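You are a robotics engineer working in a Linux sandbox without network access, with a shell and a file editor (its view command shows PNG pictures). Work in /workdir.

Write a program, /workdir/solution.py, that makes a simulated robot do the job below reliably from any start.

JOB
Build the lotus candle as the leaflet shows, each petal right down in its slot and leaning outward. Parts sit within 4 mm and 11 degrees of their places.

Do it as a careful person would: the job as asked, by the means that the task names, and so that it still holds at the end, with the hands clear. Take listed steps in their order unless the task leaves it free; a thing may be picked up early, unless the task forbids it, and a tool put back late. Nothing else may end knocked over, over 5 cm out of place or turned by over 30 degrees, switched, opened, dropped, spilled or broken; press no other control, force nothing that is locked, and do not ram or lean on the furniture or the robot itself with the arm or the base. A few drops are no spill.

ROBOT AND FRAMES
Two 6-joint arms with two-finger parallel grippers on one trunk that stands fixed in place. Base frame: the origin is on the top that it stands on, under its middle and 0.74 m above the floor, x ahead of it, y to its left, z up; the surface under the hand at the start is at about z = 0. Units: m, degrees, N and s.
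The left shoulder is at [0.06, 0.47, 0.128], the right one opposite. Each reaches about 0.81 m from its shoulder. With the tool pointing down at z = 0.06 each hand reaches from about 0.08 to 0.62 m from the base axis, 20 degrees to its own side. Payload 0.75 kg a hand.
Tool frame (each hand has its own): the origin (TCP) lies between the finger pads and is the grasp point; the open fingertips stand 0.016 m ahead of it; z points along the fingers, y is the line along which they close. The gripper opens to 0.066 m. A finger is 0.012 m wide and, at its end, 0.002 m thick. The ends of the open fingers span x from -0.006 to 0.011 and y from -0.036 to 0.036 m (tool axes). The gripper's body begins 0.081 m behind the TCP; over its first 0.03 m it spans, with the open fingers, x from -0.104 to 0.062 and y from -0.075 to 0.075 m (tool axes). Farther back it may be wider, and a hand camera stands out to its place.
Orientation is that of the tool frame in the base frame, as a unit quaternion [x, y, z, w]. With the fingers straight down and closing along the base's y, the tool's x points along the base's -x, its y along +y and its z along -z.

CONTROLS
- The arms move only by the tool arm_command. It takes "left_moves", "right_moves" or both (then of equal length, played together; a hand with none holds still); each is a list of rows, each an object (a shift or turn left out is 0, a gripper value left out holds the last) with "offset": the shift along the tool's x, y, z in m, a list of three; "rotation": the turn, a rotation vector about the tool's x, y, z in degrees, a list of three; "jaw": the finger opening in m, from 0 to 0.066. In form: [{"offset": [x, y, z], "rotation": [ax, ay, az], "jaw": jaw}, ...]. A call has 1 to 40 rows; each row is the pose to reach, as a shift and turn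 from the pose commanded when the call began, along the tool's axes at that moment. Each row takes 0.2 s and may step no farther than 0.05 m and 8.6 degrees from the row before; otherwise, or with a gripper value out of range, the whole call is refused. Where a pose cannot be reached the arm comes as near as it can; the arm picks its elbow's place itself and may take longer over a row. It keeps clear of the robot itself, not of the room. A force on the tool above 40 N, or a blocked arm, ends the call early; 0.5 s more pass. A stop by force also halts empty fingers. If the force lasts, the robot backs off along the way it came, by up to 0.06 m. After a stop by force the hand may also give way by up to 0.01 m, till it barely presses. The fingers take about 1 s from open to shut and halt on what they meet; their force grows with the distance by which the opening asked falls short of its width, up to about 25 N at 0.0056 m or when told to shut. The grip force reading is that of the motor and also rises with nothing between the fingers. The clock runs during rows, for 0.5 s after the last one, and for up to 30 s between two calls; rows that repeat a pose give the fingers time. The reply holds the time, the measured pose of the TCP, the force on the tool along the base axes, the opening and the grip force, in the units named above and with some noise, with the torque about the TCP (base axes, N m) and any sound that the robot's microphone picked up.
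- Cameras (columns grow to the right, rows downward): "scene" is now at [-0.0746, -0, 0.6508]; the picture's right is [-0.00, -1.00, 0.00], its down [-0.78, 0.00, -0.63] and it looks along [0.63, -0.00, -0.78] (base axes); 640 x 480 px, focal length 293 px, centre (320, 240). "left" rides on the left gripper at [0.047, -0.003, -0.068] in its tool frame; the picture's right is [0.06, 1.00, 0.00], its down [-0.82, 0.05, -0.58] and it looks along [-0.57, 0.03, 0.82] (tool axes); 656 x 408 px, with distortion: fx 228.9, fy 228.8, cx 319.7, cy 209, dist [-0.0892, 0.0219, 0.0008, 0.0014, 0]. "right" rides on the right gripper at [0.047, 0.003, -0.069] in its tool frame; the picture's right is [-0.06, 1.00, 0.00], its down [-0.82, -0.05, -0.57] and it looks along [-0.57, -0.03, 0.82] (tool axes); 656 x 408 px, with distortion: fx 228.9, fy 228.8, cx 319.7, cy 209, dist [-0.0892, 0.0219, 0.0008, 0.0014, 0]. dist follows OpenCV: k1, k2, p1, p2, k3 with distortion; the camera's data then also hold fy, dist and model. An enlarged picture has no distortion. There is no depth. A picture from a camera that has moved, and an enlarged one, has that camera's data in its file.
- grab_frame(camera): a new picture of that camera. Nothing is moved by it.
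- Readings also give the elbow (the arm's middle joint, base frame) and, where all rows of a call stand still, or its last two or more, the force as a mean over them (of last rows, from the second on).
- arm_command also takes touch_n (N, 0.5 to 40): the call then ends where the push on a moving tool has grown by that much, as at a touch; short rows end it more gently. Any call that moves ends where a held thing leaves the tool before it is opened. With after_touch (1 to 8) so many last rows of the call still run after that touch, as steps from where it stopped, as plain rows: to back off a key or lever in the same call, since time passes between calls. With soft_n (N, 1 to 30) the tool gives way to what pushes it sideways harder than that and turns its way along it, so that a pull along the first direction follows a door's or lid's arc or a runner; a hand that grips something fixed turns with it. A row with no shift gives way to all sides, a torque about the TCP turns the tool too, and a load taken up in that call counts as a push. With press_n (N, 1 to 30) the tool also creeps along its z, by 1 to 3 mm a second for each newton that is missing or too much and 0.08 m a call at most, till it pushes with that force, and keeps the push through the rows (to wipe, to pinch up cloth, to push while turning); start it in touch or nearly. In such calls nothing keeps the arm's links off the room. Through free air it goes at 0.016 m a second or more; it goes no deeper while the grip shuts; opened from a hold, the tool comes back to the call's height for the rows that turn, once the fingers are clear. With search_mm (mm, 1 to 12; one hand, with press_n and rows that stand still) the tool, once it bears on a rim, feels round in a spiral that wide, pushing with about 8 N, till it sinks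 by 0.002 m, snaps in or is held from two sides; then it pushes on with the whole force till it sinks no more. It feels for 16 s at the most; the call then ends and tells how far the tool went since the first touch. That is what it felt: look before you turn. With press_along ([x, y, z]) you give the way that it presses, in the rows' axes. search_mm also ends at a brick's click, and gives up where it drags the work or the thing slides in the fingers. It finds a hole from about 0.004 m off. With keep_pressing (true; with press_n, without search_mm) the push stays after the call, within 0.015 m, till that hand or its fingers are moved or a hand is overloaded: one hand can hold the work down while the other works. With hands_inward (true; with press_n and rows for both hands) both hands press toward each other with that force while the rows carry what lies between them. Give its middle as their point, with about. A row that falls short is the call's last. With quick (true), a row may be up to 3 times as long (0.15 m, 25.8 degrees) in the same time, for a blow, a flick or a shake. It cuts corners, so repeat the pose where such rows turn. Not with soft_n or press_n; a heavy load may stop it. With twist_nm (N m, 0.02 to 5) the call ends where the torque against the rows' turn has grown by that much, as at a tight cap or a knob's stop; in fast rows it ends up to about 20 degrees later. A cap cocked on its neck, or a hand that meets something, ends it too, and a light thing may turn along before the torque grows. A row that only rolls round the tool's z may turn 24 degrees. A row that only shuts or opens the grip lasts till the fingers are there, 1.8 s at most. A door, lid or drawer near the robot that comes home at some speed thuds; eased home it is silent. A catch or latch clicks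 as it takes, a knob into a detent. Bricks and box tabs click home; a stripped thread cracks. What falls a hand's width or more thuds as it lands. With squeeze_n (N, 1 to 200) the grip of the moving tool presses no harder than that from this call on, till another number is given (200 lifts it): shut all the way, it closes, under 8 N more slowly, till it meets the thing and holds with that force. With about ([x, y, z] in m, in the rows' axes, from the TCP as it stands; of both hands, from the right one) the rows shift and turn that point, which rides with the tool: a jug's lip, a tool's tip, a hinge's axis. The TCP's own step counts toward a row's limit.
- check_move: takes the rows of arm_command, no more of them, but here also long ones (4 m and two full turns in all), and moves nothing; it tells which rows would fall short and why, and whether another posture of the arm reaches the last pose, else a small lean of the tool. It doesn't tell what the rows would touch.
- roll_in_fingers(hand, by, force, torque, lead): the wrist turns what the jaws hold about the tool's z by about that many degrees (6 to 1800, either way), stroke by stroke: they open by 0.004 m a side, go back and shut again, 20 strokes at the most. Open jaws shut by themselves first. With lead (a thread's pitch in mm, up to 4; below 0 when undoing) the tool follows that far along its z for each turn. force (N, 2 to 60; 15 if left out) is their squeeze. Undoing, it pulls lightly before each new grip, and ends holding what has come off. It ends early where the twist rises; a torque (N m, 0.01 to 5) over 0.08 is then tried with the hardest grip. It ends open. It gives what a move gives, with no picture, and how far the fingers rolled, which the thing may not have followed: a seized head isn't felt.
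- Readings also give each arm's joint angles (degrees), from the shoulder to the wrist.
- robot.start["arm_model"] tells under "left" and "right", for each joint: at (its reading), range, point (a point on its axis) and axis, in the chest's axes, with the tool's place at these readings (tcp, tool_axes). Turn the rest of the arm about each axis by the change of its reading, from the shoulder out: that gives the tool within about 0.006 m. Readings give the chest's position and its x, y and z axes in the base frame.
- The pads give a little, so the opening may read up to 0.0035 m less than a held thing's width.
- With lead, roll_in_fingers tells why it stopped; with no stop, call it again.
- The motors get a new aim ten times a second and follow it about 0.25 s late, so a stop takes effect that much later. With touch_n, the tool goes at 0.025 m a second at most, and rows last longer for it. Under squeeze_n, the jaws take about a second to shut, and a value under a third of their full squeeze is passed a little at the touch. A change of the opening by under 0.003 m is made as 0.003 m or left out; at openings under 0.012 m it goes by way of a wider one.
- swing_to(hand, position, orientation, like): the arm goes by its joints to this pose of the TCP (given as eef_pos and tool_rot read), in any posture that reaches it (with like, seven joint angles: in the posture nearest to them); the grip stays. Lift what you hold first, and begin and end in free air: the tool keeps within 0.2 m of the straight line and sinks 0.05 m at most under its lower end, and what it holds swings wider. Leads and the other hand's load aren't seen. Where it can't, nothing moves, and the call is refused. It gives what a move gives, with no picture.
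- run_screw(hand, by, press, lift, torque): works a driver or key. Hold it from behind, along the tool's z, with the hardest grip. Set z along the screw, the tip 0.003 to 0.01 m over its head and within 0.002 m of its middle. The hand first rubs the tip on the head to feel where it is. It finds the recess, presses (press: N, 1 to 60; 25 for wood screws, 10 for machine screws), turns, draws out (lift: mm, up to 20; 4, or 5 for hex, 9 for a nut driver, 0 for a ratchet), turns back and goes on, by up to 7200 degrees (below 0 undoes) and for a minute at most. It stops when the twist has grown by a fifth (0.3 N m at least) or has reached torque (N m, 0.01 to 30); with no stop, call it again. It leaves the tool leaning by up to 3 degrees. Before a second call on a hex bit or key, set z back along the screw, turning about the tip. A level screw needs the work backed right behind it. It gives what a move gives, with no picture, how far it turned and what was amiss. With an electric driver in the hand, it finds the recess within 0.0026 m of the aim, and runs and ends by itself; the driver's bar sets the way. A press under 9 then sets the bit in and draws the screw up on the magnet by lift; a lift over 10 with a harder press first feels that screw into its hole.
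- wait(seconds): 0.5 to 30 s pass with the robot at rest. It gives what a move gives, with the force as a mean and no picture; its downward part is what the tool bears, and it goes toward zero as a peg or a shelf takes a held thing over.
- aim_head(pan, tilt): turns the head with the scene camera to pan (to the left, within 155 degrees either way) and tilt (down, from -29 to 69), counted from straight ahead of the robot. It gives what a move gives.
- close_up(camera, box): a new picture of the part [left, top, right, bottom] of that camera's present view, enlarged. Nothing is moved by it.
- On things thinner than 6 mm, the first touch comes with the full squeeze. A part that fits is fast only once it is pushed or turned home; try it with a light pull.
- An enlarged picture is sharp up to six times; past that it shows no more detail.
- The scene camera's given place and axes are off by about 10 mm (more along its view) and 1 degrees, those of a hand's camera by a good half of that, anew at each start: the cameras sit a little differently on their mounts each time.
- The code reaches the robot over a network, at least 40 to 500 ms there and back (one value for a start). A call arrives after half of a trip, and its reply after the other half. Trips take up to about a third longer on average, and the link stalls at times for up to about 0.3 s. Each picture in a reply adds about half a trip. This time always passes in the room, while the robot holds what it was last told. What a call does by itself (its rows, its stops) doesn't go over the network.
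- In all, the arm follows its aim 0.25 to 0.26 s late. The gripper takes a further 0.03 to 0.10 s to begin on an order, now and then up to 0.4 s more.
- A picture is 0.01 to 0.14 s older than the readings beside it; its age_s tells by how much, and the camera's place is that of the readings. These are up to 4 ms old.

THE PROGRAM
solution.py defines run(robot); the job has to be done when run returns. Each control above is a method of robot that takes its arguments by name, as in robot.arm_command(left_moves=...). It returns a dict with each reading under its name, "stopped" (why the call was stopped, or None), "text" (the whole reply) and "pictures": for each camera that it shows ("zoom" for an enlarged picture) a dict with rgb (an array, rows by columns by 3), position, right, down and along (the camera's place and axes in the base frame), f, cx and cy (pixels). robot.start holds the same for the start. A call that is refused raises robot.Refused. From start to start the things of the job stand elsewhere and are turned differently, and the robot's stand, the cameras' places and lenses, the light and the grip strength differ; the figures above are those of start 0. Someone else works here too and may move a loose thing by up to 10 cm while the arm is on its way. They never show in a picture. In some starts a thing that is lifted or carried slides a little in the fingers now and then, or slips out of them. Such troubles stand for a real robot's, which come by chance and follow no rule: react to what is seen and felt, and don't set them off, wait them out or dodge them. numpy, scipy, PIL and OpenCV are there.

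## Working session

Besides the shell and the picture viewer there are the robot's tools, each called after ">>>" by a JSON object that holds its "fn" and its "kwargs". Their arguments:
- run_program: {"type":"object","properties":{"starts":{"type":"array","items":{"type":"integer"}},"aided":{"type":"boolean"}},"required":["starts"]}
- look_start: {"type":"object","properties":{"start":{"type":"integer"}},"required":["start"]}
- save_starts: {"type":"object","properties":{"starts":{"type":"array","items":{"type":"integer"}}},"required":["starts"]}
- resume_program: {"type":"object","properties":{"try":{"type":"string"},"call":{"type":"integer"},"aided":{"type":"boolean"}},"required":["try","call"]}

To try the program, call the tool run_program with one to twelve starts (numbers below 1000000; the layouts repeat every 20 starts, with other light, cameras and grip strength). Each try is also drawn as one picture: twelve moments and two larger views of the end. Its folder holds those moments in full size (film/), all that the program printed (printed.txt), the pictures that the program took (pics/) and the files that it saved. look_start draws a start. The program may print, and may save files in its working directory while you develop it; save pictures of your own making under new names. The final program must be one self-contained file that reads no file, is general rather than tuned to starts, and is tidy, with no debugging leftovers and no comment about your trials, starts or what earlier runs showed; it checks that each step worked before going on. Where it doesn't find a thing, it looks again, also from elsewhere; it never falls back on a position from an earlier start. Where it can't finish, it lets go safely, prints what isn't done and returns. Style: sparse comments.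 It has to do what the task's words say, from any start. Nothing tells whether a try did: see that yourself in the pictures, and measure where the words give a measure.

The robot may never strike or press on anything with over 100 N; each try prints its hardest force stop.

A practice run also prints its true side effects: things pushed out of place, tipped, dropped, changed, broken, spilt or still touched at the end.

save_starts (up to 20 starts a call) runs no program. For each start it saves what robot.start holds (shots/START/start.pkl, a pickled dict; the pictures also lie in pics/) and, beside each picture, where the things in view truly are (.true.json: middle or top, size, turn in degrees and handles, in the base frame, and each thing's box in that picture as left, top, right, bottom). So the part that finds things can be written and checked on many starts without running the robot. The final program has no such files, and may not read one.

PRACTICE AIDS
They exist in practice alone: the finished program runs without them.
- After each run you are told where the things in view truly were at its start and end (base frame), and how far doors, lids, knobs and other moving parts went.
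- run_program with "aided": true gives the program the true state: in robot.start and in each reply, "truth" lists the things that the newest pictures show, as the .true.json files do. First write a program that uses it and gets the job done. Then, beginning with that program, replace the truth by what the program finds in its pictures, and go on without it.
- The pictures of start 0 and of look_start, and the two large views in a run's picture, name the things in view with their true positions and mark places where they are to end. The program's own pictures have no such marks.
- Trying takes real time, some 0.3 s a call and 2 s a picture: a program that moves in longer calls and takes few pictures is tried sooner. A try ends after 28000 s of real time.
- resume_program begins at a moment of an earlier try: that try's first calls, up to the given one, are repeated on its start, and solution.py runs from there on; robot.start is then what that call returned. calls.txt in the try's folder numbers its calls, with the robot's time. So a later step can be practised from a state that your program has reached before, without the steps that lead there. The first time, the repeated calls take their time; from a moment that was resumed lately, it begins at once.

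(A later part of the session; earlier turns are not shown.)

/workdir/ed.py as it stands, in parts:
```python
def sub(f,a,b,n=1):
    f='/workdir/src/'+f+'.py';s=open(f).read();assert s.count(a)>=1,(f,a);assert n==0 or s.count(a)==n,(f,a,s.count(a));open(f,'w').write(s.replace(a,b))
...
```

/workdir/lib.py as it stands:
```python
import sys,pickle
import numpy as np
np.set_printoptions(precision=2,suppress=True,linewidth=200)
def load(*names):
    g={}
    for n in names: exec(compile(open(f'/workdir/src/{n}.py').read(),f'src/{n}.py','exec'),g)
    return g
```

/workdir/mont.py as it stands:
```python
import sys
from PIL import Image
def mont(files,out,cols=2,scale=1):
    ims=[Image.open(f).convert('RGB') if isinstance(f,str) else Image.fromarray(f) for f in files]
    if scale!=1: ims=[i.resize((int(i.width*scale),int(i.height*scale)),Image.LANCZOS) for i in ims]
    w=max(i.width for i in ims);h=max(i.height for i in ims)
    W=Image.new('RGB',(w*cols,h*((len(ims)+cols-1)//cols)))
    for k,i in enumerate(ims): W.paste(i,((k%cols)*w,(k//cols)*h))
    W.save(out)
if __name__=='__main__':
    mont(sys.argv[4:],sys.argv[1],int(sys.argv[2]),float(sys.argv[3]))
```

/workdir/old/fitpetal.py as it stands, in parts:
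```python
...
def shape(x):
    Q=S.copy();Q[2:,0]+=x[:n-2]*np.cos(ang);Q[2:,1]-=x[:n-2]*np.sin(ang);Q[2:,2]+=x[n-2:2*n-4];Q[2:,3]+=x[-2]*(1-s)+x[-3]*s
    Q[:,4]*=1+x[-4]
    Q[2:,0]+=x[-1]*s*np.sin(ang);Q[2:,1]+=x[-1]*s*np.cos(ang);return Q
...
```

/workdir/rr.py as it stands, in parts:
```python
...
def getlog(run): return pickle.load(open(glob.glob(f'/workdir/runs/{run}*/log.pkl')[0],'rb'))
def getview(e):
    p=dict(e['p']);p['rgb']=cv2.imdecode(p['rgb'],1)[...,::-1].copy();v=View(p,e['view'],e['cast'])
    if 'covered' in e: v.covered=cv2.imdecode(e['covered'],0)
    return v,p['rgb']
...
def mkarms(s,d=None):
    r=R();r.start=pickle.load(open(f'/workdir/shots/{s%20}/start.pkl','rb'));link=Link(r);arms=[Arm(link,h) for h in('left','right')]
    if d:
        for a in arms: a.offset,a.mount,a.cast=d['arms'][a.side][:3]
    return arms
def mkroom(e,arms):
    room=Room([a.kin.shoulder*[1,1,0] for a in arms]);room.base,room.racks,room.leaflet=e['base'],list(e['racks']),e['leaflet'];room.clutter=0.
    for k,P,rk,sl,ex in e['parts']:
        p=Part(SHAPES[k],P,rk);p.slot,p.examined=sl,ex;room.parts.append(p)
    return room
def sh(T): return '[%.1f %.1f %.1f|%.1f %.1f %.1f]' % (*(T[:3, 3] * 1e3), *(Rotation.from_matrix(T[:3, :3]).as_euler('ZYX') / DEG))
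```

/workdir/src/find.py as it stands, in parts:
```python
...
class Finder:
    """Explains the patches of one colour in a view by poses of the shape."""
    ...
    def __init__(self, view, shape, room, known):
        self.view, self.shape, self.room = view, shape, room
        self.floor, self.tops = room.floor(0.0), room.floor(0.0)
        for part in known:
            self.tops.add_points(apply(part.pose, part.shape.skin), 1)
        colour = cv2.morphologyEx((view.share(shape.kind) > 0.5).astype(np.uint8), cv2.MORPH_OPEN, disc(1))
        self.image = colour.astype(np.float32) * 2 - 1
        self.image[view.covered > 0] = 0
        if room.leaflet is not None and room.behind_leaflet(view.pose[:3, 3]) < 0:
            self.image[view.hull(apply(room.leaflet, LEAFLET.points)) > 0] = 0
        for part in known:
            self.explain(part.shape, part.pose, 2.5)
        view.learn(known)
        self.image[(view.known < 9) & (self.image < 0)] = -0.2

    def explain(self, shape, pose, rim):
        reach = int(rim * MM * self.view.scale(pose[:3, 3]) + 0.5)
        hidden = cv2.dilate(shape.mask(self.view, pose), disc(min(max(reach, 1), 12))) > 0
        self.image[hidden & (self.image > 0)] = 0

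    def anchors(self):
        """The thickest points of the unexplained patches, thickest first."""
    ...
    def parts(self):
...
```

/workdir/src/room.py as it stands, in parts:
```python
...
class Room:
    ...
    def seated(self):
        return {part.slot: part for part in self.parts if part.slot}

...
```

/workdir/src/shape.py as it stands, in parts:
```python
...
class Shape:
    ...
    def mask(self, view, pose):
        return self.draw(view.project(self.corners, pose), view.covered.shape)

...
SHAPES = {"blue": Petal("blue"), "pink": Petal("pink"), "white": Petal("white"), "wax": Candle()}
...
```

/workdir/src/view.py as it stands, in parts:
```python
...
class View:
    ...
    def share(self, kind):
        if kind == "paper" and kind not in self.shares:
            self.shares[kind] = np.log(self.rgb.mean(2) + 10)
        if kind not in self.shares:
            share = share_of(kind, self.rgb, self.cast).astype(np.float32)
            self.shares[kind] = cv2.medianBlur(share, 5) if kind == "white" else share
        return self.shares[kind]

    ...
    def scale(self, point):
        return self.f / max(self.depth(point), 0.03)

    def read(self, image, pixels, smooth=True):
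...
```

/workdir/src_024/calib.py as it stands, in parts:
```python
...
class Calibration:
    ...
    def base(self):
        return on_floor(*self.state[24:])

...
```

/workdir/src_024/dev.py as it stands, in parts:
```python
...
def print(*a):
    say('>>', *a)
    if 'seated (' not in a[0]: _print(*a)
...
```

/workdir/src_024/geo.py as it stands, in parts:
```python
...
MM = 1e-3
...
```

```bash
cd /workdir && cat src/arm.py src/route.py src/view.py
```

```text
# ---------------------------------------------------------------- moving an arm

ROW_SHIFT, ROW_TURN = 0.046, 8.2 * DEG
JAW_OPEN = 0.066


class Trouble(Exception):
    """A step did not go as planned."""


class Stopped(Trouble):
    """A move ended early: on force, short of its goal or because something left the fingers."""


class Arm:
    """Moves in true joint angles: the readings plus their calibrated offsets."""

    def __init__(self, link, side):
        self.link, self.side = link, side
        self.kin = Kinematics(link.reading, side)
        self.offset = np.zeros(6)
        self.mount = inv(self.kin.forward(self.read)) @ given_pose(link.robot.start["pictures"][side])
        self.given_mount = self.mount.copy()
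        self.cast = np.zeros(2)
        self.command = self.read
        self.learned = np.zeros((2, 6))
        self.jaw = JAW_OPEN

    @property
    def read(self):
        return self.kin.measured(self.link.reading, self.side)

    @property
    def q(self):
        return self.read + self.offset

    @property
    def pose(self):
        return self.kin.forward(self.q)

    @property
    def opening(self):
        return self.link.reading[self.side + "_opening"]

    def solve(self, pose, margin=1.5 * DEG):
        q = self.kin.inverse(pose)
        if q is None:
            return None
        q[5] = self.offset[5] + wrap(q[5] - self.offset[5])
        return q if self.allows(q, margin) else None

    def allows(self, q, margin=1.5 * DEG):
        return q is not None and self.kin.margin(q - self.offset) > margin and q[4] > 12 * DEG and q[2] > 20 * DEG + margin

    def lead(self, q, way):
        """How far the command must be from q for the joints to hold there, or to move that way."""
        frames = self.kin.frames(q)
        axes = self.kin.axes(frames)
        masses = [(1, 0.55, frames[2]), (2, 1.1, frames[3]), (4, 1.0, frames[5] @ shift(x=0.09))]
        load = np.zeros(6)
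        for last, mass, T in masses:
            for j in range(1, last + 1):
                arm = T[:3, 3] - frames[j][:3, 3]
                load[j] += mass * (arm[0] * axes[j, 1] - arm[1] * axes[j, 0])
        sag = -load * np.array([0, 1.13, 0.7, 2.5, 2.5, 0]) * DEG
        friction = np.array([0.15, 0.55, 0.42, 0.16, 0.18, 0.2]) * DEG + np.array([0, 0.42, 0, 0, 0, 0]) * np.abs(sag)
        up, down = sag + friction + self.learned[0], sag - friction + self.learned[1]
        return (up + down) / 2 + way * (up - down) / 2

    def swing(self, q):
        """Goes to q by an absolute command, so that the commanded pose is known again."""
        command = q - self.offset + self.lead(q, np.zeros(6))
        T = self.kin.forward(command)
        self.link.call("swing_to", hand=self.side, position=T[:3, 3].tolist(),
                       orientation=Rotation.from_matrix(T[:3, :3]).as_quat().tolist(),
                       like=np.insert(command / DEG, 2, 0.0).tolist())
        self.command = command

    def rows(self, commands):
        origin = inv(self.kin.forward(self.command))
        steps = [to_vector(origin @ self.kin.forward(command)) for command in commands[:40]]
        return [{"offset": v[:3].tolist(), "rotation": (v[3:] / DEG).tolist()}
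                for v in itertools.takewhile(lambda v: norm(v[3:]) < 172 * DEG, steps)]

    def would_fall_short(self, postures):
        rows = self.rows([q - self.offset for q in postures])
        return "fall short" in self.link.call("check_move", **{self.side + "_moves": rows})["text"]

    def lose_command(self, reason):
        self.command = self.read + self.lead(self.q, np.zeros(6))
        raise Stopped(reason)

    def send(self, commands, jaw, **options):
        """Plays joint commands as rows, in as many calls as that takes."""
        while commands:
            rows = self.rows(commands)
            if jaw is not None:
                rows[0]["jaw"] = self.jaw = float(min(jaw, JAW_OPEN))
            reply = self.link.call("arm_command", **{self.side + "_moves": rows}, **options)
            self.command, commands = commands[len(rows) - 1], commands[len(rows):]
            if reply["stopped"] or "out of reach" in reply["text"]:
                self.lose_command(reply["stopped"] or f"the {self.side} arm fell short")

    def follow(self, *legs, jaw=None, learn=True):
        """Runs through legs, each of joint waypoints and a share of the top speed; leaves the joints unstrained."""
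        start = self.q
        points = []
        for path, pace in legs:
            points += timed(self.kin, [points[-1] if points else start] + list(path), pace)
        commands, way = [], np.zeros(6)
        for before, q in zip([start] + points, points):
            step = q - before
            way = np.where(np.abs(step) > 0.003 * DEG, np.sign(step), way)
            if len(legs) == len(legs[0][0]) == 1:
                way = np.clip((points[-1] - start) / (0.06 * DEG), -1, 1)
            commands.append(q - self.offset + self.lead(q, way))
        goal = points[-1]
        commands += [commands[-1], goal - self.offset + self.lead(goal, np.zeros(6))]
        self.send(within_row_limits(self.kin, self.command, commands), jaw)
        if gap(self.pose, self.kin.forward(goal))[0] > 25 * MM:
            self.lose_command(f"the {self.side} arm fell short")
        if learn and np.abs(goal - self.q).max() < 2 * DEG:
            miss = np.clip(goal - self.q, -0.6 * DEG, 0.6 * DEG)
            for j in np.flatnonzero(np.abs(way) > 0.9):
                self.learned[int(way[j] < 0), j] += 0.25 * miss[j]
            self.learned = np.clip(self.learned, -0.8 * DEG, 0.8 * DEG)

    def set_jaw(self, opening, **options):
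        self.send([self.command] * 2, opening, **options)

    def glide(self, goal, pace, **options):
        self.follow((self.line(goal), pace), **options)

    def settle(self, goal, slack=0.6 * MM, weights=(1, 1, 1)):
        """Corrects what the joints' friction has left over."""
        for _ in range(3):
            if norm((self.pose - goal)[:3, 3] * weights) > slack:
                self.glide(goal, 0.2)

    def line(self, goal, start=None):
        """Joint waypoints along the straight way to a tool pose."""
        q = self.q if start is None else start
        origin = self.kin.forward(q)
        far, turned = gap(origin, goal)
        count = int(max(far / 0.012, turned / (6 * DEG))) + 1
        path = []
        for i in range(1, count + 1):
            q = self.kin.inverse(blend(origin, goal, i / count), q)
            if not self.allows(q, 0.0):
                raise Trouble(f"the {self.side} arm cannot go straight there")
            path.append(q)
        return path


def row_share(A, B):
    far, turned = gap(A, B)
    return max(far / ROW_SHIFT, turned / ROW_TURN)


def timed(kin, path, pace):
    """One point a row along the joint path, easing in and out."""
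    fine = [path[0]]
    for a, b in zip(path, path[1:]):
        count = int(np.abs(b - a).max() / (8 * DEG)) + 1
        fine += [a + (b - a) * i / count for i in range(1, count + 1)]
    poses = [kin.forward(q) for q in fine]
    costs = [max(row_share(A, B), np.abs(b - a).max() / (12 * DEG), 1e-6)
             for A, B, a, b in zip(poses, poses[1:], fine, fine[1:])]
    clock = np.r_[0, np.cumsum(costs)] / (0.9 * pace)
    count = int(math.ceil(clock[-1] + (1.0 if clock[-1] > 1 else 0.0)))
    speeds = np.ones(count)
    if count > 2:
        speeds[0], speeds[-1] = 0.6, 0.4
    times = np.cumsum(speeds) / speeds.sum() * clock[-1]
    return list(np.array([np.interp(times, clock, column) for column in np.array(fine).T]).T)


def within_row_limits(kin, start, commands):
    out = []
    for before, command in zip([start] + commands, commands):
        count = int(row_share(kin.forward(before), kin.forward(command)) / 1.02) + 1
        count += count > 1
        out += [before + (command - before) * i / count for i in range(1, count + 1)]
    return out


class Link:
    """The robot and its newest readings."""

    def __init__(self, robot):
        self.robot = robot
        self.reading = robot.start

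    def call(self, name, **arguments):
        reply = getattr(self.robot, name)(**arguments)
        if "time_s" in reply:
            self.reading = reply
        return reply


# ---------------------------------------------------------------- ways through the air

PARK = np.array([0, -25, 85, 0, 100, 0]) * DEG
CRUISE = 0.112
SIGHT = unit(np.array([0, -0.33, 1]))


class Router:
    """Finds ways for a hand, given with its load as points in the tool's frame."""

    def __init__(self, arm, heights, points, margin):
        self.arm, self.points, self.margin = arm, points, margin
        self.tight, self.roomy = heights, heights.grown(margin)

    def clearance(self, heights, q):
        return heights.clearance(np.vstack([apply(self.arm.kin.forward(q), self.points), arm_points(self.arm, q)]))

    def clear(self, heights, a, b, least=0.0):
        far, turned = gap(self.arm.kin.forward(a), self.arm.kin.forward(b))
        postures = np.linspace(a, b, int(max(far / (6 * MM), np.abs(b - a).max() / (3 * DEG))) + 2)
        return all(self.clearance(heights, q) > least for start in range(8) for q in postures[start::8])

    def lifted(self, q, height, pull=0.0, swerve=0.0):
        """The posture with the hand's lowest point that high, drawn toward the shoulder or off that line."""
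        kin = self.arm.kin
        T = kin.forward(q)
        inward = unit((kin.shoulder - kin.frames(q)[4][:3, 3]) * [1, 1, 0])
        offset = apply(rz(swerve), inward * pull) + [0, 0, max(height - apply(T, self.points)[:, 2].min(), 0.0)]
        for extra in (0, 0.01, 0.02, 0.035, 0.05, 0.08):
            high = kin.inverse(moved(T, offset + inward * extra), q)
            if self.arm.allows(high, 0.5 * DEG) and not folds_onto_itself(self.arm, high):
                return high
        high = q.copy()
        while apply(kin.forward(high), self.points)[:, 2].min() < height and high[1] > -80 * DEG:
            high[1] -= 2 * DEG
        return high

    def exits(self, q):
        """High postures that the hand reaches from q without touching anything, the plainest first."""
        least = min(self.clearance(self.tight, q), 0.0) - 1.5 * MM
        sidesteps = [(0, 0)] + list(itertools.product((0.04, 0.1), np.array([0, 70, -70, 140, -140]) * DEG))
        for rise, (pull, swerve) in itertools.product((0, 0.03, 0.07, 0.14), sidesteps):
            high = self.lifted(q, CRUISE + rise, pull, swerve)
            if self.clearance(self.roomy, high) > 0 and self.clear(self.tight, q, high, least):
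                if not pull or leeway(self.arm, high) > DOUBT:
                    yield high

    def retreat(self, highs):
        """One of these postures from which the arm can draw in, and the drawn-in posture."""
        for high in highs:
            drawn_in = np.r_[high[0], PARK[1:5], high[5]]
            if self.clear(self.roomy, high, drawn_in):
                return [high, drawn_in]
        return None

    def way(self, goal):
        """The high postures by which the hand crosses over to the goal, or None."""
        for count in (1, 4, 50):
            firsts, lasts = (list(itertools.islice(self.exits(q), count)) for q in (self.arm.q, goal))
            for i, j in sorted(itertools.product(range(len(firsts)), range(len(lasts))), key=sum)[:150]:
                if self.clear(self.roomy, firsts[i], lasts[j]):
                    return [firsts[i], lasts[j]]
            out, back = (self.retreat(highs) if count > 1 else None for highs in (firsts, lasts))
            if out and back and self.clear(self.roomy, out[1], back[1]):
                return out + back[::-1]
        return None

    def viewpoints(self, point, distances, slant):
        """Postures in free air from which the camera sees the point, each with the direction of sight."""
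        found = []
        for far, lean, yaw in itertools.product(distances, leans((18, 36)), range(0, 360, 20)):
            T = lean @ rz(yaw * DEG) @ DOWN
            camera = T @ self.arm.mount
            ray = camera[:3, :3] @ SIGHT
            T = moved(T, point - ray * far - camera[:3, 3])
            q = self.arm.solve(T, 6 * DEG) if -ray[2] > math.cos(slant) else None
            if q is None or folds_onto_itself(self.arm, q) or self.clearance(self.roomy, q) < 0:
                continue
            if apply(T, self.points)[:, 2].min() > 2 * self.margin and leeway(self.arm, q) > DOUBT:
                found.append((q, ray))
        return found


def most_different(postures, count):
    spread = np.array(postures) * [1, 1, 1, 1.5, 1.5, 0.7]
    chosen = [0]
    while len(chosen) < min(count, len(postures)):
        chosen.append(int(np.min([np.linalg.norm(spread - spread[i], axis=1) for i in chosen], 0).argmax()))
    return [postures[i] for i in chosen]


# ---------------------------------------------------------------- pictures

# Hues are log(red / green), log(blue / green) after white balance, with their spreads.
HUES = {
    "blue": ((-0.43, 0.165), (0.13, 0.07)),
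    "pink": ((0.49, 0.06), (0.13, 0.07)),
    "white": ((0.045, -0.135), (0.04, 0.05)),
    "green": ((-0.125, -0.22), (0.055, 0.075)),
    "wood": ((0.27, -0.27), (0.08, 0.08)),
    "wax": ((0.25, -0.72), (0.12, 0.2)),
    "grey": ((-0.015, 0.03), (0.04, 0.045)),
}
CLIPPED = 246


def disc(radius):
    return cv2.getStructuringElement(cv2.MORPH_ELLIPSE, (2 * radius + 1, 2 * radius + 1))


def given_pose(picture):
    U, _, V = np.linalg.svd(np.c_[picture["right"], picture["down"], picture["along"]])
    T = shift(*picture["position"])
    T[:3, :3] = U @ V
    return T


def hue_of(colours, cast):
    logs = np.log(colours + 4.0)
    return logs[..., 0] - logs[..., 1] - cast[0], logs[..., 2] - logs[..., 1] - cast[1]


def share_of(kind, colours, cast):
    """How likely these colours are of that kind, from 0 to 1."""
    a, b = hue_of(colours, cast)
    light = colours.mean(-1)
    usual = np.clip(light.sum() / max(light.size, 1), 30, 130)
    grain = (3.0 / (light + 4.0)) ** 2
    total, own = 1e-4, 0.0
    for name, ((a0, b0), (sa, sb)) in HUES.items():
        da, db, bright = a - a0, b - b0, 1.0
        if name == "white":
            red, green = (colours[..., i] > np.maximum(colours[..., 2] + 8, CLIPPED) for i in (0, 1))
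            da, db = da * ~(red & (green | (da < 0))), db * ~(green & (db > 0))
            bright = np.clip(light / usual * 5 - 2.2, 0, 1)
        like = bright * np.exp(-0.5 * (da ** 2 / (sa * sa + grain) + db ** 2 / (sb * sb + grain)))
        total = total + like
        if name == kind:
            own = like
    return own / total


class View:
    """An undistorted picture with the camera's pose in the room."""

    def __init__(self, picture, pose, cast, joints=None):
        self.rgb = cv2.GaussianBlur(picture["rgb"].astype(np.float32), (0, 0), 0.8)
        self.f = picture["f"]
        self.centre = np.array([picture["cx"], picture["cy"]]) - 0.5
        self.size = np.array(self.rgb.shape[1::-1])
        self.joints = joints
        self.pose = pose
        self.cast = cast
        self.covered = np.zeros(self.rgb.shape[:2], np.uint8)
        self.shares = {}
        self.known = None

    def share(self, kind):
        if kind == "paper" and kind not in self.shares:
            self.shares[kind] = np.log(self.rgb.mean(2) + 10)
        if kind not in self.shares:
            share = share_of(kind, self.rgb, self.cast).astype(np.float32)
            self.shares[kind] = cv2.medianBlur(share, 5) if kind == "white" else share
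        return self.shares[kind]

    def pixels(self, local):
        return local[..., :2] / np.maximum(local[..., 2:], 5 * MM) * self.f + self.centre

    def project(self, points, pose=None):
        T = inv(self.pose)
        return self.pixels(apply(T if pose is None else T @ pose, points))

    def on_level(self, pixels, z):
        rays = np.insert((np.asarray(pixels, float) - self.centre) / self.f, 2, 1.0, axis=-1) @ self.pose[:3, :3].T
        return self.pose[:3, 3] + rays * ((z - self.pose[2, 3]) / np.minimum(rays[..., 2:], -0.05))

    def scale(self, point):
        return self.f / max(self.depth(point), 0.03)

    def read(self, image, pixels, smooth=True):
        grid = np.asarray(pixels, np.float32)
        flat = np.resize(grid, (-(-grid[..., 0].size // 512), 512, 2))
        if not flat.size:
            return np.zeros(grid.shape[:-1] + image.shape[2:], image.dtype)
        got = cv2.remap(image, flat, None, cv2.INTER_LINEAR if smooth else cv2.INTER_NEAREST,
                        borderMode=cv2.BORDER_REPLICATE)
        return got.reshape(-1, *image.shape[2:])[:grid[..., 0].size].reshape(grid.shape[:-1] + image.shape[2:])

    def hull(self, points):
        """The mask of a convex body, given by points all along its edges."""
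        local = apply(inv(self.pose), points)
        pixels = self.pixels(local[local[:, 2] > 10 * MM]).clip(-9000, 9000).astype(np.int32)
        mask = np.zeros_like(self.covered)
        return cv2.fillConvexPoly(mask, cv2.convexHull(pixels), 1) if len(pixels) else mask

    def cover(self, points):
        self.covered |= self.hull(points)

    def shows(self, pixels):
        inside = np.all((pixels > 3) & (pixels < self.size - 4), axis=-1)
        return inside & (self.read(self.covered, pixels, False) == 0)

    def depth(self, points):
        return (points - self.pose[:3, 3]) @ self.pose[:3, 2]

    def learn(self, parts):
        """Notes the depth of these parts wherever they show, since they hide what lies behind."""
        self.known = np.full(self.covered.shape, 9.0, np.float32)
        for part in (part for part in parts if self.depth(part.middle) > 0.06):
            points = apply(part.pose, part.shape.skin)
            x, y = (self.project(points) + 0.5).astype(int).clip(0, self.size - 1).T
            layer = np.full_like(self.known, 9.0)
            np.minimum.at(layer, (y, x), self.depth(points))
            layer = cv2.erode(layer, disc(int(2 * MM * self.scale(part.middle)) + 1))
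            self.known = np.where(self.share(part.shape.kind) > 0.3, np.minimum(self.known, layer), self.known)

    def hides(self, pixels, depths):
        return np.zeros(len(pixels), bool) if self.known is None else self.read(self.known, pixels, False) < depths

    def across(self, pose, points, tangents, outward):
        """Pixels of edge points, and the picture's unit normals that point outward there."""
        at = self.project(points, pose)
        along = unit(self.project(points + tangents * 0.1 * MM, pose) - at)
        normals = along[:, ::-1] * [1, -1]
        side = np.sum(normals * (self.project(points + outward * 0.1 * MM, pose) - at), axis=1)
        return at, normals * np.where(side < 0, -1, 1)[:, None]

    def profile(self, image, at, normals, steps):
        return self.read(image, at[:, None] + normals[:, None] * np.asarray(steps)[..., None])


# ---------------------------------------------------------------- fitting models to edges

def search_steps(reach):
    count = int(min(max(reach / 0.5, 3), 24))
    return np.linspace(-reach, reach, 2 * count + 1)


def best_step(response, steps):
    """Place and height of each row's best peak, nearer ones preferred."""
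    rows = np.arange(len(response))
    i = np.clip((response * (1 - 0.35 * (steps / steps[-1]) ** 2)).argmax(1), 1, len(steps) - 2)
    i = np.clip(i + (response[rows, i + 1] > response[rows, i]) - (response[rows, i - 1] > response[rows, i]),
                1, len(steps) - 2)
    a, b, c = response[rows, i - 1], response[rows, i], response[rows, i + 1]
    fine = np.clip(0.5 * (a - c) / np.minimum(a - 2 * b + c, -1e-9), -1, 1)
    return steps[i] + fine * (steps[1] - steps[0]), np.where((b >= a) & (b >= c), b, 0.0)


class Edges:
    """Model points and the picture's edges found for them; weights of 0 mark those not found."""

    def __init__(self, view, points, at, normals, offsets, weights):
        self.view, self.points, self.normals, self.weights = view, points, normals, weights
        self.targets = at + normals * offsets[:, None]

    def linearise(self, pose):
        T = inv(self.view.pose) @ pose
        local = apply(T, self.points)
        miss = np.sum((self.view.pixels(local) - self.targets) * self.normals, axis=1)
        slope = np.c_[self.normals, -np.sum(self.normals * local[:, :2], axis=1) / local[:, 2]]
        slope = (slope * (self.view.f / local[:, 2:])) @ T[:3, :3]
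        return miss, np.c_[slope, np.cross(self.points, slope)]


class Prior:
    """Where a thing is expected; the spreads (mm, degrees) hold along the axes of a frame."""

    def __init__(self, pose, mm, degrees, frame=None):
        self.pose = pose
        self.frame = shift(*pose[:3, 3]) if frame is None else frame
        self.weights = 1 / np.r_[np.ones(3) * mm * MM, np.ones(3) * degrees * DEG]

    def linearise(self, pose):
        miss = to_vector(inv(self.frame) @ pose @ inv(self.pose) @ self.frame)
        A = inv(self.frame) @ pose
        J = np.zeros((6, 6))
        J[:3, :3] = J[3:, 3:] = A[:3, :3]
        J[:3, 3:] = np.cross(A[:3, 3], A[:3, :3].T).T
        return miss * self.weights, J * self.weights[:, None]


class Fit:
    def __init__(self, pose, score, count, information):
        self.pose, self.score, self.count, self.information = pose, score, count, information


def align(model, views, pose, prior, reaches):
    """Draws the model's edges onto those of the views, searching ever less far (mm)."""
    for reach in reaches:
        scales = [view.scale(pose[:3, 3]) * MM for view in views]
        found = [model.match(view, pose, max(reach * scale, 1.5), reach < 0.9) for view, scale in zip(views, scales)]
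        for _ in range(3):
            miss, J = prior.linearise(pose)
            H, g = J.T @ J, J.T @ miss
            information, hits = np.zeros((6, 6)), 0.0
            for edges, scale in zip(found, scales):
                miss, J = edges.linearise(pose)
                width = max(0.3 * reach * scale, 0.5)
                w = edges.weights / (1 + (miss / width) ** 2) / (2 * width) ** 2
                information += J.T @ (J * w[:, None])
                g += J.T @ (miss * w)
                hits += np.sum((edges.weights > 0.2) & (np.abs(miss) < max(0.45 * scale, 1.0)))
            pose = pose @ to_pose(-np.linalg.solve(H + information, g))
    count = sum(len(edges.points) for edges in found)
    return Fit(pose, hits / max(count, 20), count, information)


def slide(model, view, pose, reach):
    """The level shift, within reach (mm), that lays the model's outline best over the picture."""
    at, normals, image = model.outline(view, pose)
    scale = view.scale(pose[:3, 3]) * MM
    step = max(1.0, 0.8 * scale, reach * scale / 30)
    soft = cv2.GaussianBlur(image, (0, 0), step)
    slope = np.dstack([cv2.Sobel(soft, cv2.CV_32F, 1, 0), cv2.Sobel(soft, cv2.CV_32F, 0, 1)]) * step / 8
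    line = np.arange(-int(reach * scale / step) - 1, int(reach * scale / step) + 2) * step
    shifts = np.stack(np.meshgrid(line, line), -1).reshape(-1, 2)
    pick = np.linspace(0, len(at) - 1, min(len(at), 120)).astype(int)
    where = at[pick] + shifts[:, None]
    response = -np.sum(view.read(slope, where) * normals[pick], axis=-1) * view.shows(where)
    score = np.tanh(response * 8).sum(1) / max(len(pick), 1)
    middle = view.project(pose[:3, 3])
    goal = view.on_level(middle + shifts[score.argmax()], pose[2, 3])
    return moved(pose, goal - view.on_level(middle, pose[2, 3])), float(score.max())
```

```bash
cd /workdir && cat src/dev.py src/x1.py rr.py ed.py sum.py dv.sh t17.py t23.py t28.py
```

```text
# ---- development only
import pickle, time, traceback
LOG = []
def _sh(T):
    return '[%.1f %.1f %.1f|%.1f %.1f %.1f]' % (*(T[:3, 3] * 1e3), *(Rotation.from_matrix(T[:3, :3]).as_euler('ZYX') / DEG))
def _shv(T):
    v = to_vector(T); return '[%.1f %.1f %.1f|%.1f %.1f %.1f]' % (*(v[:3] * 1e3), *(v[3:] / DEG))
OUT = []
JOB = []
def say(*a):
    j = JOB[0]
    OUT.append('%6.1f #%d ' % (j.link.reading['time_s'], CALLS[0]) + ' '.join(str(x) for x in a))
CALLS = [0]
_print = print
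def print(*a):
    say('>>', *a)
    if 'seated (' not in a[0]: _print(*a)
def wrap_method(cls, name, after=None, before=None):
    old = getattr(cls, name)
    def new(self, *a, **k):
        if before: before(self, *a, **k)
        t = time.process_time()
        r = old(self, *a, **k)
        if after: after(self, r, time.process_time() - t, *a, **k)
        return r
    setattr(cls, name, new)
def _call(self, r, t, name, **k):
    CALLS[0] += 1
    snd = [l for l in r.get('text', '').split('\n') if any(w in l.lower() for w in ('sound', 'heard', 'short', 'reach', 'thud'))]
    if r.get('stopped') or snd: say('CALL', name, r.get('stopped'), snd)
wrap_method(Link, 'call', _call)
_vinit = View.__init__
def _view(self, picture, *a, **k):
    _vinit(self, picture, *a, **k)
    self.n = len(LOG)
    p = dict(picture); p['rgb'] = cv2.imencode('.jpg', picture['rgb'][..., ::-1], [1, 96])[1]
    LOG.append(dict(p=p, view=self.pose, cast=self.cast, call=CALLS[0], room=_room(JOB[0].room), fits=[]))
View.__init__ = _view
def _room(r):
    return dict(base=r.base, leaflet=r.leaflet, racks=list(r.racks), parts=[(p.shape.kind, p.pose, p.racked, p.slot, p.examined) for p in r.parts])
def _hand(self, v, t, arm, *a, **k):
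    LOG[v.n].update(covered=cv2.imencode('.png', v.covered)[1], side=arm.side, tool=arm.pose, opening=arm.opening)
wrap_method(Eyes, 'hand', _hand)
def _fp(self, f, t, v, part, prior, *a, **k):
    LOG[v.n]['fits'].append((part.shape.kind, f.pose)); C = shift(*part.shape.middle)
    say('  v%d part %.2f n%d' % (v.n, f.score, f.count), _shv(inv(part.pose @ C) @ f.pose @ C))
wrap_method(Eyes, 'fit_part', _fp)
def _fs(self, f, t, v, *a, **k):
    LOG[v.n]['fits'].append(('base', f.pose)); say('  v%d base %.2f n%d' % (v.n, f.score, f.count), _shv(inv(self.room.base) @ f.pose))
wrap_method(Eyes, 'fit_slots', _fs); wrap_method(Eyes, 'fit_flower', _fs)
def _add(self, r, t, arm, v, f): say('  v%d cal %s %.2f' % (v.n, arm.side, f.score), np.round(arm.offset / DEG, 1), 'misfit %.1f' % np.median(self.misfits()))
wrap_method(Calibration, 'add', _add)
wrap_method(Job, 'calibrate', lambda s, r, t: say('calibrated', r, _sh(s.room.base)))
wrap_method(Eyes, 'survey', lambda s, r, t: say('survey %.0fs v%d' % (t, len(LOG) - 1), len(s.room.racks), ' '.join('%s%s(%d,%d)' % (p.shape.kind[:2], 'R' if p.racked else 'L', *(p.middle[:2] * 1e3)) for p in s.room.parts if not p.slot), 'seated', len(s.room.seated)))
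def _id(s, r, t, views, *a):
    if r: [LOG[v.n]['fits'].append((r.shape.kind, r.pose)) for v in views]
    say('identify %.0fs' % t, [v.n for v in views], r and (_sh(r.pose), r.racked))
wrap_method(Eyes, 'identify', _id)
wrap_method(Finder, 'part_at', lambda s, r, t, a, views, e: len(views) > 1 and say('   part_at %.2f' % r[1]))
wrap_method(Planner, 'next_hop', lambda s, h, t, *a: say('plan %.0fs' % t, h and '%s %s %s->%s p%d k%.1f c%.1f open%d' % (h.arm.side, 'R' if h.part.racked else 'L', _sh(h.source), h.slot or ('table', h.goal), h.grip.pitch / DEG, h.grip.cost, h.cost, (h.grip.opening - h.grip.width) * 1e3 + .5)))
def _sj(s, r, t, o, **k): say('  jaw %.1f -> %.1f' % (o * 1e3, s.opening * 1e3))
wrap_method(Arm, 'set_jaw', _sj)
def _gl(s, r, t, goal, *a, **k):
    e = (s.pose - goal)[:3, 3] * 1e3
    if norm(e) > 1: say('  glide miss', np.round(e, 1))
wrap_method(Arm, 'glide', lambda s, r, t, goal, *a, **k: norm((s.pose - goal)[:3, 3]) > .002 and _gl(s, r, t, goal))
MOVES = []
def _f0(s, *legs, **k): MOVES.append(dict(side=s.side, start=s.q, goal=legs[-1][0][-1], pace=legs[-1][1], legs=[l[0] for l in legs], learned=s.learned.copy(), learn=k.get('learn', True), call=CALLS[0]))
wrap_method(Arm, 'follow', lambda s, r, t, *a, **k: MOVES[-1].update(end=s.q, offset=s.offset), _f0)
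_sits = Room.sits
def sits(pose, seat, h):
    r = _sits(pose, seat, h)
    if norm((pose - seat)[:3, 3]) < .02: say('  sits', r, _shv(inv(seat) @ pose))
    return r
Room.sits = staticmethod(sits)
for n in ('seat', 'lay', 'set_down', 'recover', 'search', 'follow_base', 'examine', 'push', 'make_room'):
    wrap_method(Job, n, before=lambda s, *a, n=n, **k: say(n, a[0] if n == 'seat' else _sh(a[0]) if n == 'lay' else ''))
_jinit = Job.__init__
def _job(self, robot):
    _jinit(self, robot); JOB.append(self)
Job.__init__ = _job
_run = run
def run(robot):
    try:
        _run(robot)
    except Exception:
        _print(traceback.format_exc()[-1500:])
    finally:
        j = JOB[0]; _print('time %.0f calls %d seated %d' % (j.link.reading['time_s'], CALLS[0], len(j.room.seated)))
        open('dev.txt', 'w').write('\n'.join(OUT) + '\n')
        pickle.dump(dict(log=LOG, moves=MOVES, room=_room(j.room), arms={a.side: (a.offset, a.mount, a.cast) for a in j.arms}), open('log.pkl', 'wb'))


# ---- experiment: let parts fall on the way
_follow = Arm.follow
X = {}
def xfollow(self, *legs, **k):
    j = JOB[0]
    if not X:
        rng = X['rng'] = np.random.default_rng(int(abs(sum(j.link.robot.start['left_eef_pos'])) * 1e4))
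        X['at'] = {int(rng.integers(3, 8)), int(rng.integers(8, 14)), int(rng.integers(14, 18))} | ({18} if rng.random() < .5 else set())
    n = len(j.room.seated)
    if j.held and j.held.arm is self and n in X['at'] and len(legs) >= 2 and legs[1][1] == 1.0 and j.seating_now:
        X['at'].discard(n)
        pts = []
        for path, pace in legs: pts += timed(self.kin, [pts[-1] if pts else self.q] + list(path), pace)
        share = 1.0 if X['rng'].random() < .4 else X['rng'].uniform(.2, 1)
        _follow(self, (pts[:max(int(len(pts) * share), 1)], 1.0))
        _print('DROP', j.held.part.shape.kind, n, np.round(self.pose[:3, 3] * 1e3), 'from base %.0f' % (norm((self.pose - j.room.base)[:2, 3]) * 1e3))
        say('DROP'); self.set_jaw(.055); self.set_jaw(0.0)
        self.lose_command('dropped')
    return _follow(self, *legs, **k)
Arm.follow = xfollow
Job.seating_now = False
_seat = Job.seat
def xseat(self, *a):
    self.seating_now = True
    try: return _seat(self, *a)
    finally: self.seating_now = False
Job.seat = xseat
# helpers: rebuild room/arms from a logged run
from lib import *
import glob,collections,time
globals().update(load('geo','kin','view','base','shape','room','find','arm','calib','plan','route','eyes'))
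from mont import mont
def getlog(run): return pickle.load(open(glob.glob(f'/workdir/runs/{run}*/log.pkl')[0],'rb'))
def getview(e):
    p=dict(e['p']);p['rgb']=cv2.imdecode(p['rgb'],1)[...,::-1].copy();v=View(p,e['view'],e['cast'])
    if 'covered' in e: v.covered=cv2.imdecode(e['covered'],0)
    return v,p['rgb']
class R: pass
def mkarms(s,d=None):
    r=R();r.start=pickle.load(open(f'/workdir/shots/{s%20}/start.pkl','rb'));link=Link(r);arms=[Arm(link,h) for h in('left','right')]
    if d:
        for a in arms: a.offset,a.mount,a.cast=d['arms'][a.side][:3]
    return arms
def mkroom(e,arms):
    room=Room([a.kin.shoulder*[1,1,0] for a in arms]);room.base,room.racks,room.leaflet=e['base'],list(e['racks']),e['leaflet'];room.clutter=0.
    for k,P,rk,sl,ex in e['parts']:
        p=Part(SHAPES[k],P,rk);p.slot,p.examined=sl,ex;room.parts.append(p)
    return room
def sh(T): return '[%.1f %.1f %.1f|%.1f %.1f %.1f]' % (*(T[:3, 3] * 1e3), *(Rotation.from_matrix(T[:3, :3]).as_euler('ZYX') / DEG))
def sub(f,a,b,n=1):
    f='/workdir/src/'+f+'.py';s=open(f).read();assert s.count(a)>=1,(f,a);assert n==0 or s.count(a)==n,(f,a,s.count(a));open(f,'w').write(s.replace(a,b))
def between(f,a,b,new):
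    f='/workdir/src/'+f+'.py';s=open(f).read();assert s.count(a)==1,(f,a,s.count(a));i=s.index(a);j=s.index(b,i+1) if b else len(s);open(f,'w').write(s[:i]+new+s[j:])
# sum.py RUN : one line per try
import sys,glob,re
for f in sorted(glob.glob(f'/workdir/runs/{sys.argv[1]}_*/dev.txt')):
    T=open(f).read();L=T.split('\n')
    ev=[l.split('>> ')[1][:60] for l in L if '>> ' in l and 'is seated' not in l]
    c={k:len(re.findall(p,T)) for k,p in dict(lay=r' lay ',push=' push ',search=' search ',exam=' examine ',F='sits False',low=r'part 0\.[0-4]').items()}
    print(f.split('/')[3][4:],L[-2].split()[0],{k:v for k,v in c.items() if v},[e for e in dict.fromkeys(ev) if 'is built' not in e])
#!/bin/bash
# dv.sh RUN [from_call [lines]] : condensed dev log
awk -v f=${2:-0} '{c=$2; sub("#","",c); if (c+0>=f) print}' runs/$1/dev.txt | grep -v "glide miss\| cal \|jaw [1-9]\|v[0-9]* base 0.[5-9]\|v[0-9]* part \(0.[7-9]\|1\)\|sits True" | cut -c1-${4:-170} | head -${3:-80}
# re-run identify on logged view pairs
from rr import *
import re
for run in sys.argv[1:]:
  for f in sorted(glob.glob(f'/workdir/runs/{run}/dev.txt')):
    d=pickle.load(open(f.replace('dev.txt','log.pkl'),'rb'));s=int(re.search(r'start(\d+)',f).group(1));arms=mkarms(s,d);L=open(f).read().split('\n')
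    for i,l in enumerate(L):
        m=re.search(r'identify \d+s \[(\d+), (\d+)\] (.*)',l)
        if not m: continue
        ns=[int(m.group(1)),int(m.group(2))];vs=[getview(d['log'][n])[0] for n in ns];room=mkroom(d['log'][ns[0]]['room'],arms);ey=Eyes(arms[0].link,room)
        p=min([p for p in room.parts if not p.slot and not p.examined and not p.racked],key=lambda p:sum(norm(v.project(p.middle)-v.size/2) for v in vs));room.parts.remove(p)
        sc=[];o=Finder.part_at
        def pa(self,*a):
            r=o(self,*a);sc.append(round(r[1],2));return r
        Finder.part_at=pa;t=time.time();r=ey.identify(vs,p.shape,p.middle);Finder.part_at=o
        print(s,ns,p.shape.kind,L[i-1][-4:],m.group(3),'->',[float(x) for x in sc],r and (sh(r.pose),r.racked),'%.1fs'%(time.time()-t))
# replay the surveys
from rr import *
import re
for f in sorted(glob.glob(f'/workdir/runs/{sys.argv[1]}*/log.pkl')):
    d=pickle.load(open(f,'rb'));s=int(re.search(r'start(\d+)',f).group(1));arms=mkarms(s,d);L=open(f.replace('log.pkl','dev.txt')).read()
    ns=[int(x) for x in re.findall(r'survey \d+s v(\d+)',L)];res=[]
    for n in ns[:1]+ns[-3:-2]:
        m=max(i for i in range(n+1) if len(d['log'][i]['p']['rgb'])>1e5 and 'side' not in d['log'][i] and d['log'][i]['p']['f']<700)
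        v,_=getview(d['log'][m]);room=mkroom(d['log'][n+1]['room'],arms);out=[]
        for k in (SHAPES if n==ns[0] else ['white','wax']):
            r=Finder(v,SHAPES[k],room,room.seated.values()).parts()
            out.append(k[:2]+':'+''.join(('%d'%min(sc*10,9) if p.racked else '(%d)'%min(sc*10,9)) for p,sc in r))
        res.append(' '.join(out))
    print(s,' || '.join(res))
from rr import *
d=getlog('024_start27');arms=mkarms(27,d)
for n in(178,181,272,273):
    e=d['log'][n];v,im=getview(e);room=mkroom(e['room'],arms);t=time.time()
    f=Finder(v,SHAPES['white'],room,list(room.seated.values()));r=f.parts()
    print(n,[(sh(p.pose),round(s,2)) for p,s in r],'%.1fs'%(time.time()-t))
vs=[getview(d['log'][n])[0] for n in(272,273)];ey=Eyes(arms[0].link,room);room.parts=list(room.seated.values())
o=Finder.part_at
def pa(self,*a):
    r=o(self,*a);print('  ',round(r[1],2),r[0] and sh(r[0].pose));return r
Finder.part_at=pa
t=time.time();r=ey.identify(vs,SHAPES['white'],room.base[:3,3]+[.07,0,.04]);print(r and sh(r.pose),time.time()-t)
ims=[]
for n in(178,181,272,273):
    v,im=getview(d['log'][n])
    if r: cv2.drawContours(im,cv2.findContours(r.shape.mask(v,r.pose),0,1)[0],-1,(255,255,0),1)
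    ims.append(im)
mont(ims,'v/a.png',2,.9)
```

```bash
cd /workdir
cat > t29.py <<'E'
from rr import *
d=getlog('024_start27');arms=mkarms(27,d)
ims=[]
for n in(178,181,272):
    e=d['log'][n];v,im=getview(e);room=mkroom(e['room'],arms)
    f=Finder(v,SHAPES['white'],room,list(room.seated.values()))
    print(n,v.size,v.scale(room.base[:3,3])*MM,len(list(f.anchors())))
    ims+=[im,np.dstack([(f.image+1)*127,v.share('white')*255,v.share('white')*255]).astype(np.uint8)]
mont(ims,'v/a.png',2,.8)
E
python t29.py
```

```text
178 [656 412] 1.010623673008299 1
181 [640 480] 1.7493646832574123 0
272 [656 412] 3.227965454476401 0
```

View /workdir/v/a.png

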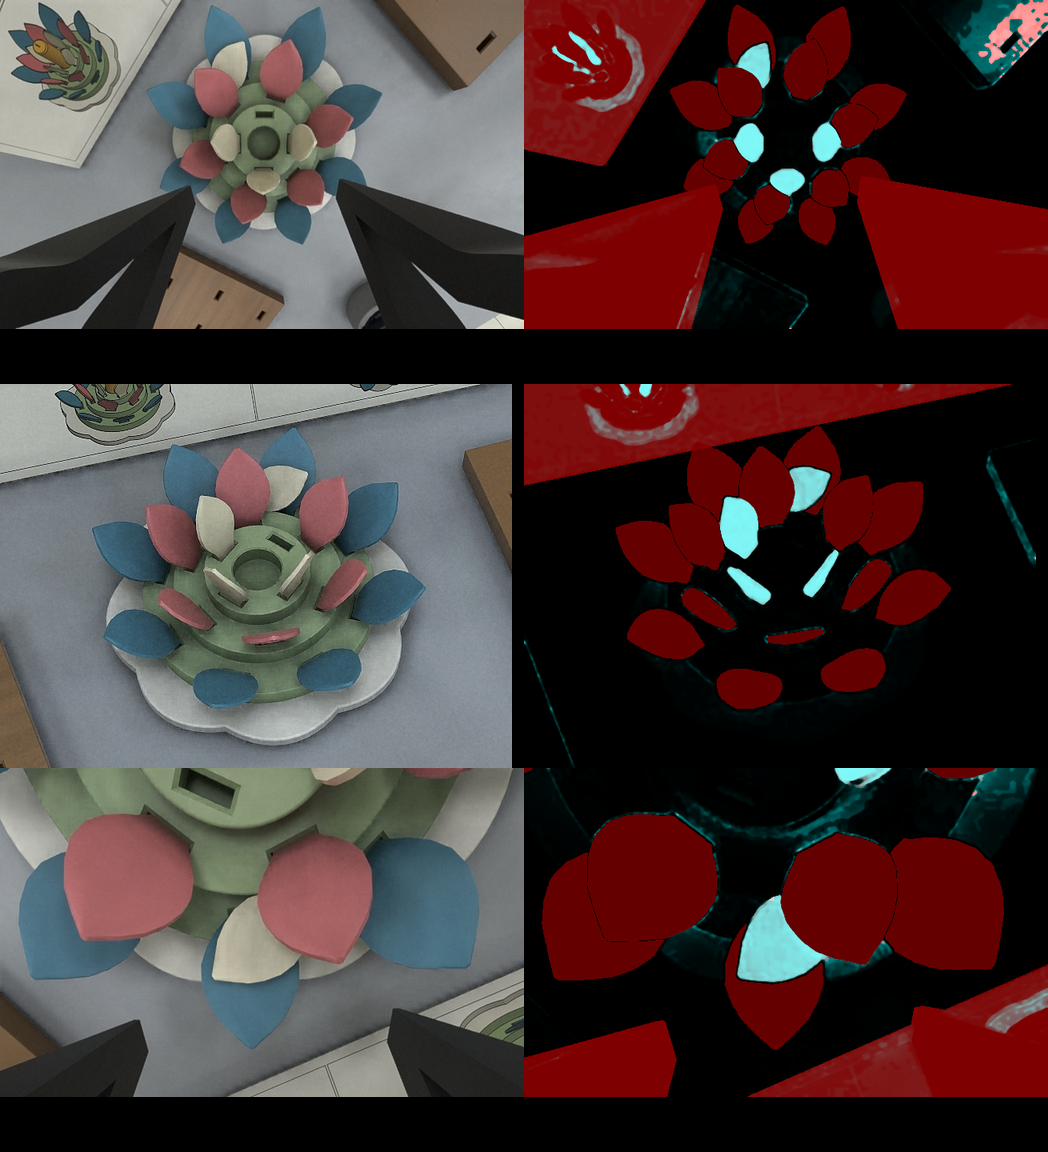

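```bash
cd /workdir && python - <<'E'
from ed import *
sub('find','''        for part in known:
            self.explain(part.shape, part.pose, 2.5)
''','''        for part in (part for part in known if part.shape is shape):
            self.explain(shape, part.pose, 2.5)
''')
E
python t28.py; cat src/base.py | head -60; grep -n "^def \|^class " src/geo.py src/kin.py src/calib.py
```

```text
178 [('[366.6 -24.2 33.9|131.0 -76.2 -31.7]', np.float64(0.89))] 3.6s
181 [('[371.1 -23.5 32.7|-12.0 27.6 69.4]', np.float64(0.87))] 2.5s
272 [('[369.9 -31.0 20.1|-62.4 41.2 18.3]', np.float64(0.82))] 0.7s
273 [('[363.4 -24.1 38.8|-173.7 -68.8 -80.7]', np.float64(0.63))] 2.7s
   0.81 [362.8 -23.7 38.4|-173.0 -68.4 -80.4]
[362.7 -23.7 38.6|-172.9 -68.6 -80.6] 3.6959426403045654


# ---------------------------------------------------------------- the lotus base

RINGS = {"blue": (8, 69 * MM, 26 * MM, 22.5 * DEG), "pink": (6, 47 * MM, 39 * MM, 0.0),
         "white": (4, 27 * MM, 52 * MM, 45 * DEG)}
TIERS = [(109 * MM, 9 * MM), (80.8 * MM, 26 * MM), (58 * MM, 39 * MM), (36 * MM, 52 * MM)]
SLOT_HALF = np.array([2.7, 8.4]) * MM
CHAMFER = 1.53 * MM
HOLE_RADIUS = 16.4 * MM


def slot_pose(kind, index):
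    """Mouth of a slot in the base's frame, x pointing outward."""
    count, radius, top, phase = RINGS.get(kind, (1, 0.0, TIERS[-1][1], 0.0))
    return rz(phase + 2 * math.pi * index / count) @ shift(radius, 0, top)


def circle(count):
    angles = np.arange(count) * 2 * math.pi / count
    return np.c_[np.cos(angles), np.sin(angles), np.zeros(count)]


def level_tangents(outward):
    return np.cross([0, 0, 1.0], outward)


class BaseModel:
    def __init__(self):
        mouth, outward = [], []
        for side in (1, -1):
            for y in np.linspace(-6.5, 6.5, 5) * MM:
                mouth.append([side * SLOT_HALF[0], y, 0])
                outward.append([side, 0, 0])
            for x in (-1.3 * MM, 1.3 * MM):
                mouth.append([x, side * SLOT_HALF[1], 0])
                outward.append([0, side, 0])
        self.slots = [(kind, i) for kind in RINGS for i in range(RINGS[kind][0])]
        poses = [slot_pose(*slot) for slot in self.slots]
        walls = np.vstack([apply(T, mouth) for T in poses] + [circle(32) * HOLE_RADIUS + [0, 0, TIERS[-1][1]]])
        self.outward = np.vstack([np.array(outward) @ T[:3, :3].T for T in poses] + [circle(32)])
        bevel = np.r_[np.full(len(walls) - 32, CHAMFER), np.full(32, 1.02 * MM)][:, None]
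        self.upper = walls + self.outward * bevel
        self.lower = walls - bevel * [0, 0, 1]
        self.owner = np.r_[np.repeat(np.arange(len(poses)), len(mouth)), np.full(32, len(poses))]
        self.filled = set()

    def in_sight(self, view, pose, points):
        eye = apply(inv(pose), view.pose[:3, 3])
        seen = view.shows(view.project(points, pose))
        for radius, top in TIERS[2:]:
            way = (top - points[:, 2]) / (eye[2] - points[:, 2])
            above = points + (eye - points) * way[:, None]
            seen &= (way < 1e-4) | (np.hypot(above[:, 0], above[:, 1]) > radius + MM)
        return seen

    def mouths(self, view, pose):
        free = ~np.isin(self.owner, [i for i, slot in enumerate(self.slots) if slot in self.filled])
        keep = free & self.in_sight(view, pose, self.upper)
        return self.upper[keep], self.lower[keep], self.outward[keep]
src/geo.py:18:def shift(x=0.0, y=0.0, z=0.0):
src/geo.py:24:def turn(axis, angle):
src/geo.py:32:def rx(angle):
src/geo.py:36:def ry(angle):
src/geo.py:40:def rz(angle):
src/geo.py:44:def inv(T):
src/geo.py:51:def to_pose(v):
src/geo.py:58:def to_vector(T):
src/geo.py:62:def apply(T, points):
src/geo.py:66:def moved(T, offset):
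src/geo.py:70:def unit(v):
src/geo.py:74:def norm(v):
src/geo.py:78:def wrap(angle):
src/geo.py:82:def heading(T):
src/geo.py:86:def on_floor(x, y, angle):
src/geo.py:90:def levelled(T):
src/geo.py:94:def tilt(T):
src/geo.py:98:def gap(A, B):
src/geo.py:103:def blend(A, B, share):
src/kin.py:10:class Kinematics:
src/calib.py:5:class Calibration:
```

```bash
cd /workdir && (time python t23.py 023) 2>&1 | tail -20
```

```text
20 bl:999999(6)(9) pi:999999 wh:9998 wa:(8) || wh:9998 wa:(8)
21 bl:99999(7)9(9) pi:999999 wh:9999 wa:(9) || wh:9999 wa:(9)
22 bl:999999(9)(6) pi:(9)99999 wh:9999 wa:(9) || wh:9999 wa:(9)
23 bl:999(9)9(9)99 pi:(7)99999 wh:9999 wa:(9) || wh:9999 wa:(8)
24 bl:999999(7)(5) pi:999999 wh:9999 wa:(8) || wh:9999 wa:(8)
25 bl:99(9)9999(8) pi:999999 wh:9999 wa:(8) || wh:9999 wa:(8)
29 bl:99(9)9999(9) pi:999999 wh:9999 wa:(8) || wh:9999 wa:(8)
30 bl:99(9)(9)999(9) pi:(9)(9)9999 wh:9999 wa:(9) || wh:9999 wa:(8)
33 bl:9(9)9(9)999(8) pi:999999 wh:9999 wa:(8) || wh:9999 wa:(8)
36 bl:9999999(9) pi:(9)99999 wh:(5)9999(6)(5) wa:(8) || wh:(5)(3)(7)(6)(6) wa:(8)
37 bl:999(9)9(9)9(7) pi:999999 wh:(3)9999(3) wa:(8) || wh:(3)9999 wa:(8)
39 bl:99(9)9999(9) pi:(6)(9)9999 wh:9999 wa:(8) || wh:9999(3) wa:(8)

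real	1m13.919s
user	1m13.724s
sys	0m0.720s
```

```bash
cd /workdir && cat > t30.py <<'E'
from rr import *
import re
ims=[]
for run,s in(('023_start36',36),('023_start37',37)):
    d=getlog(run);arms=mkarms(s,d);L=open(glob.glob(f'runs/{run}*/dev.txt')[0]).read()
    n=[int(x) for x in re.findall(r'survey \d+s v(\d+)',L)][0]
    m=max(i for i in range(n+1) if len(d['log'][i]['p']['rgb'])>1e5 and 'side' not in d['log'][i] and d['log'][i]['p']['f']<700)
    v,im=getview(d['log'][m]);room=mkroom(d['log'][n+1]['room'],arms)
    r=Finder(v,SHAPES['white'],room,room.seated.values()).parts()
    for p,sc in r:
        cv2.drawContours(im,cv2.findContours(p.shape.mask(v,p.pose),0,1)[0],-1,(255,0,0),1);print(sh(p.pose),round(sc,2))
    ims+=[im[200:800],(np.dstack([v.share('white')]*3)*255).astype(np.uint8)[200:800]]
mont(ims,'v/a.png',2,.6)
E
python t30.py
```

```text
[369.7 559.5 2.5|6.6 81.3 -0.9] 0.57
[370.8 -281.5 8.1|2.5 3.5 0.1] 1.07
[374.2 -334.1 8.1|3.7 3.5 0.1] 1.05
[377.5 -386.8 8.1|4.3 3.6 -0.1] 1.03
[380.9 -439.5 8.1|5.6 3.7 -0.2] 0.98
[292.2 516.7 45.4|90.9 -34.8 -176.2] 0.68
[437.5 579.7 28.1|-150.9 -49.5 176.5] 0.5
[131.3 585.4 15.5|-33.0 -66.6 178.8] 0.34
[386.6 -439.8 8.1|-17.3 3.4 0.4] 0.99
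[370.9 -490.3 8.1|-14.5 3.4 0.3] 1.02
[402.2 -389.7 8.1|-17.4 3.5 0.4] 1.04
[417.8 -339.4 8.1|-19.1 3.5 0.2] 1.05
[457.2 529.1 37.0|126.6 -22.3 133.1] 0.34
```

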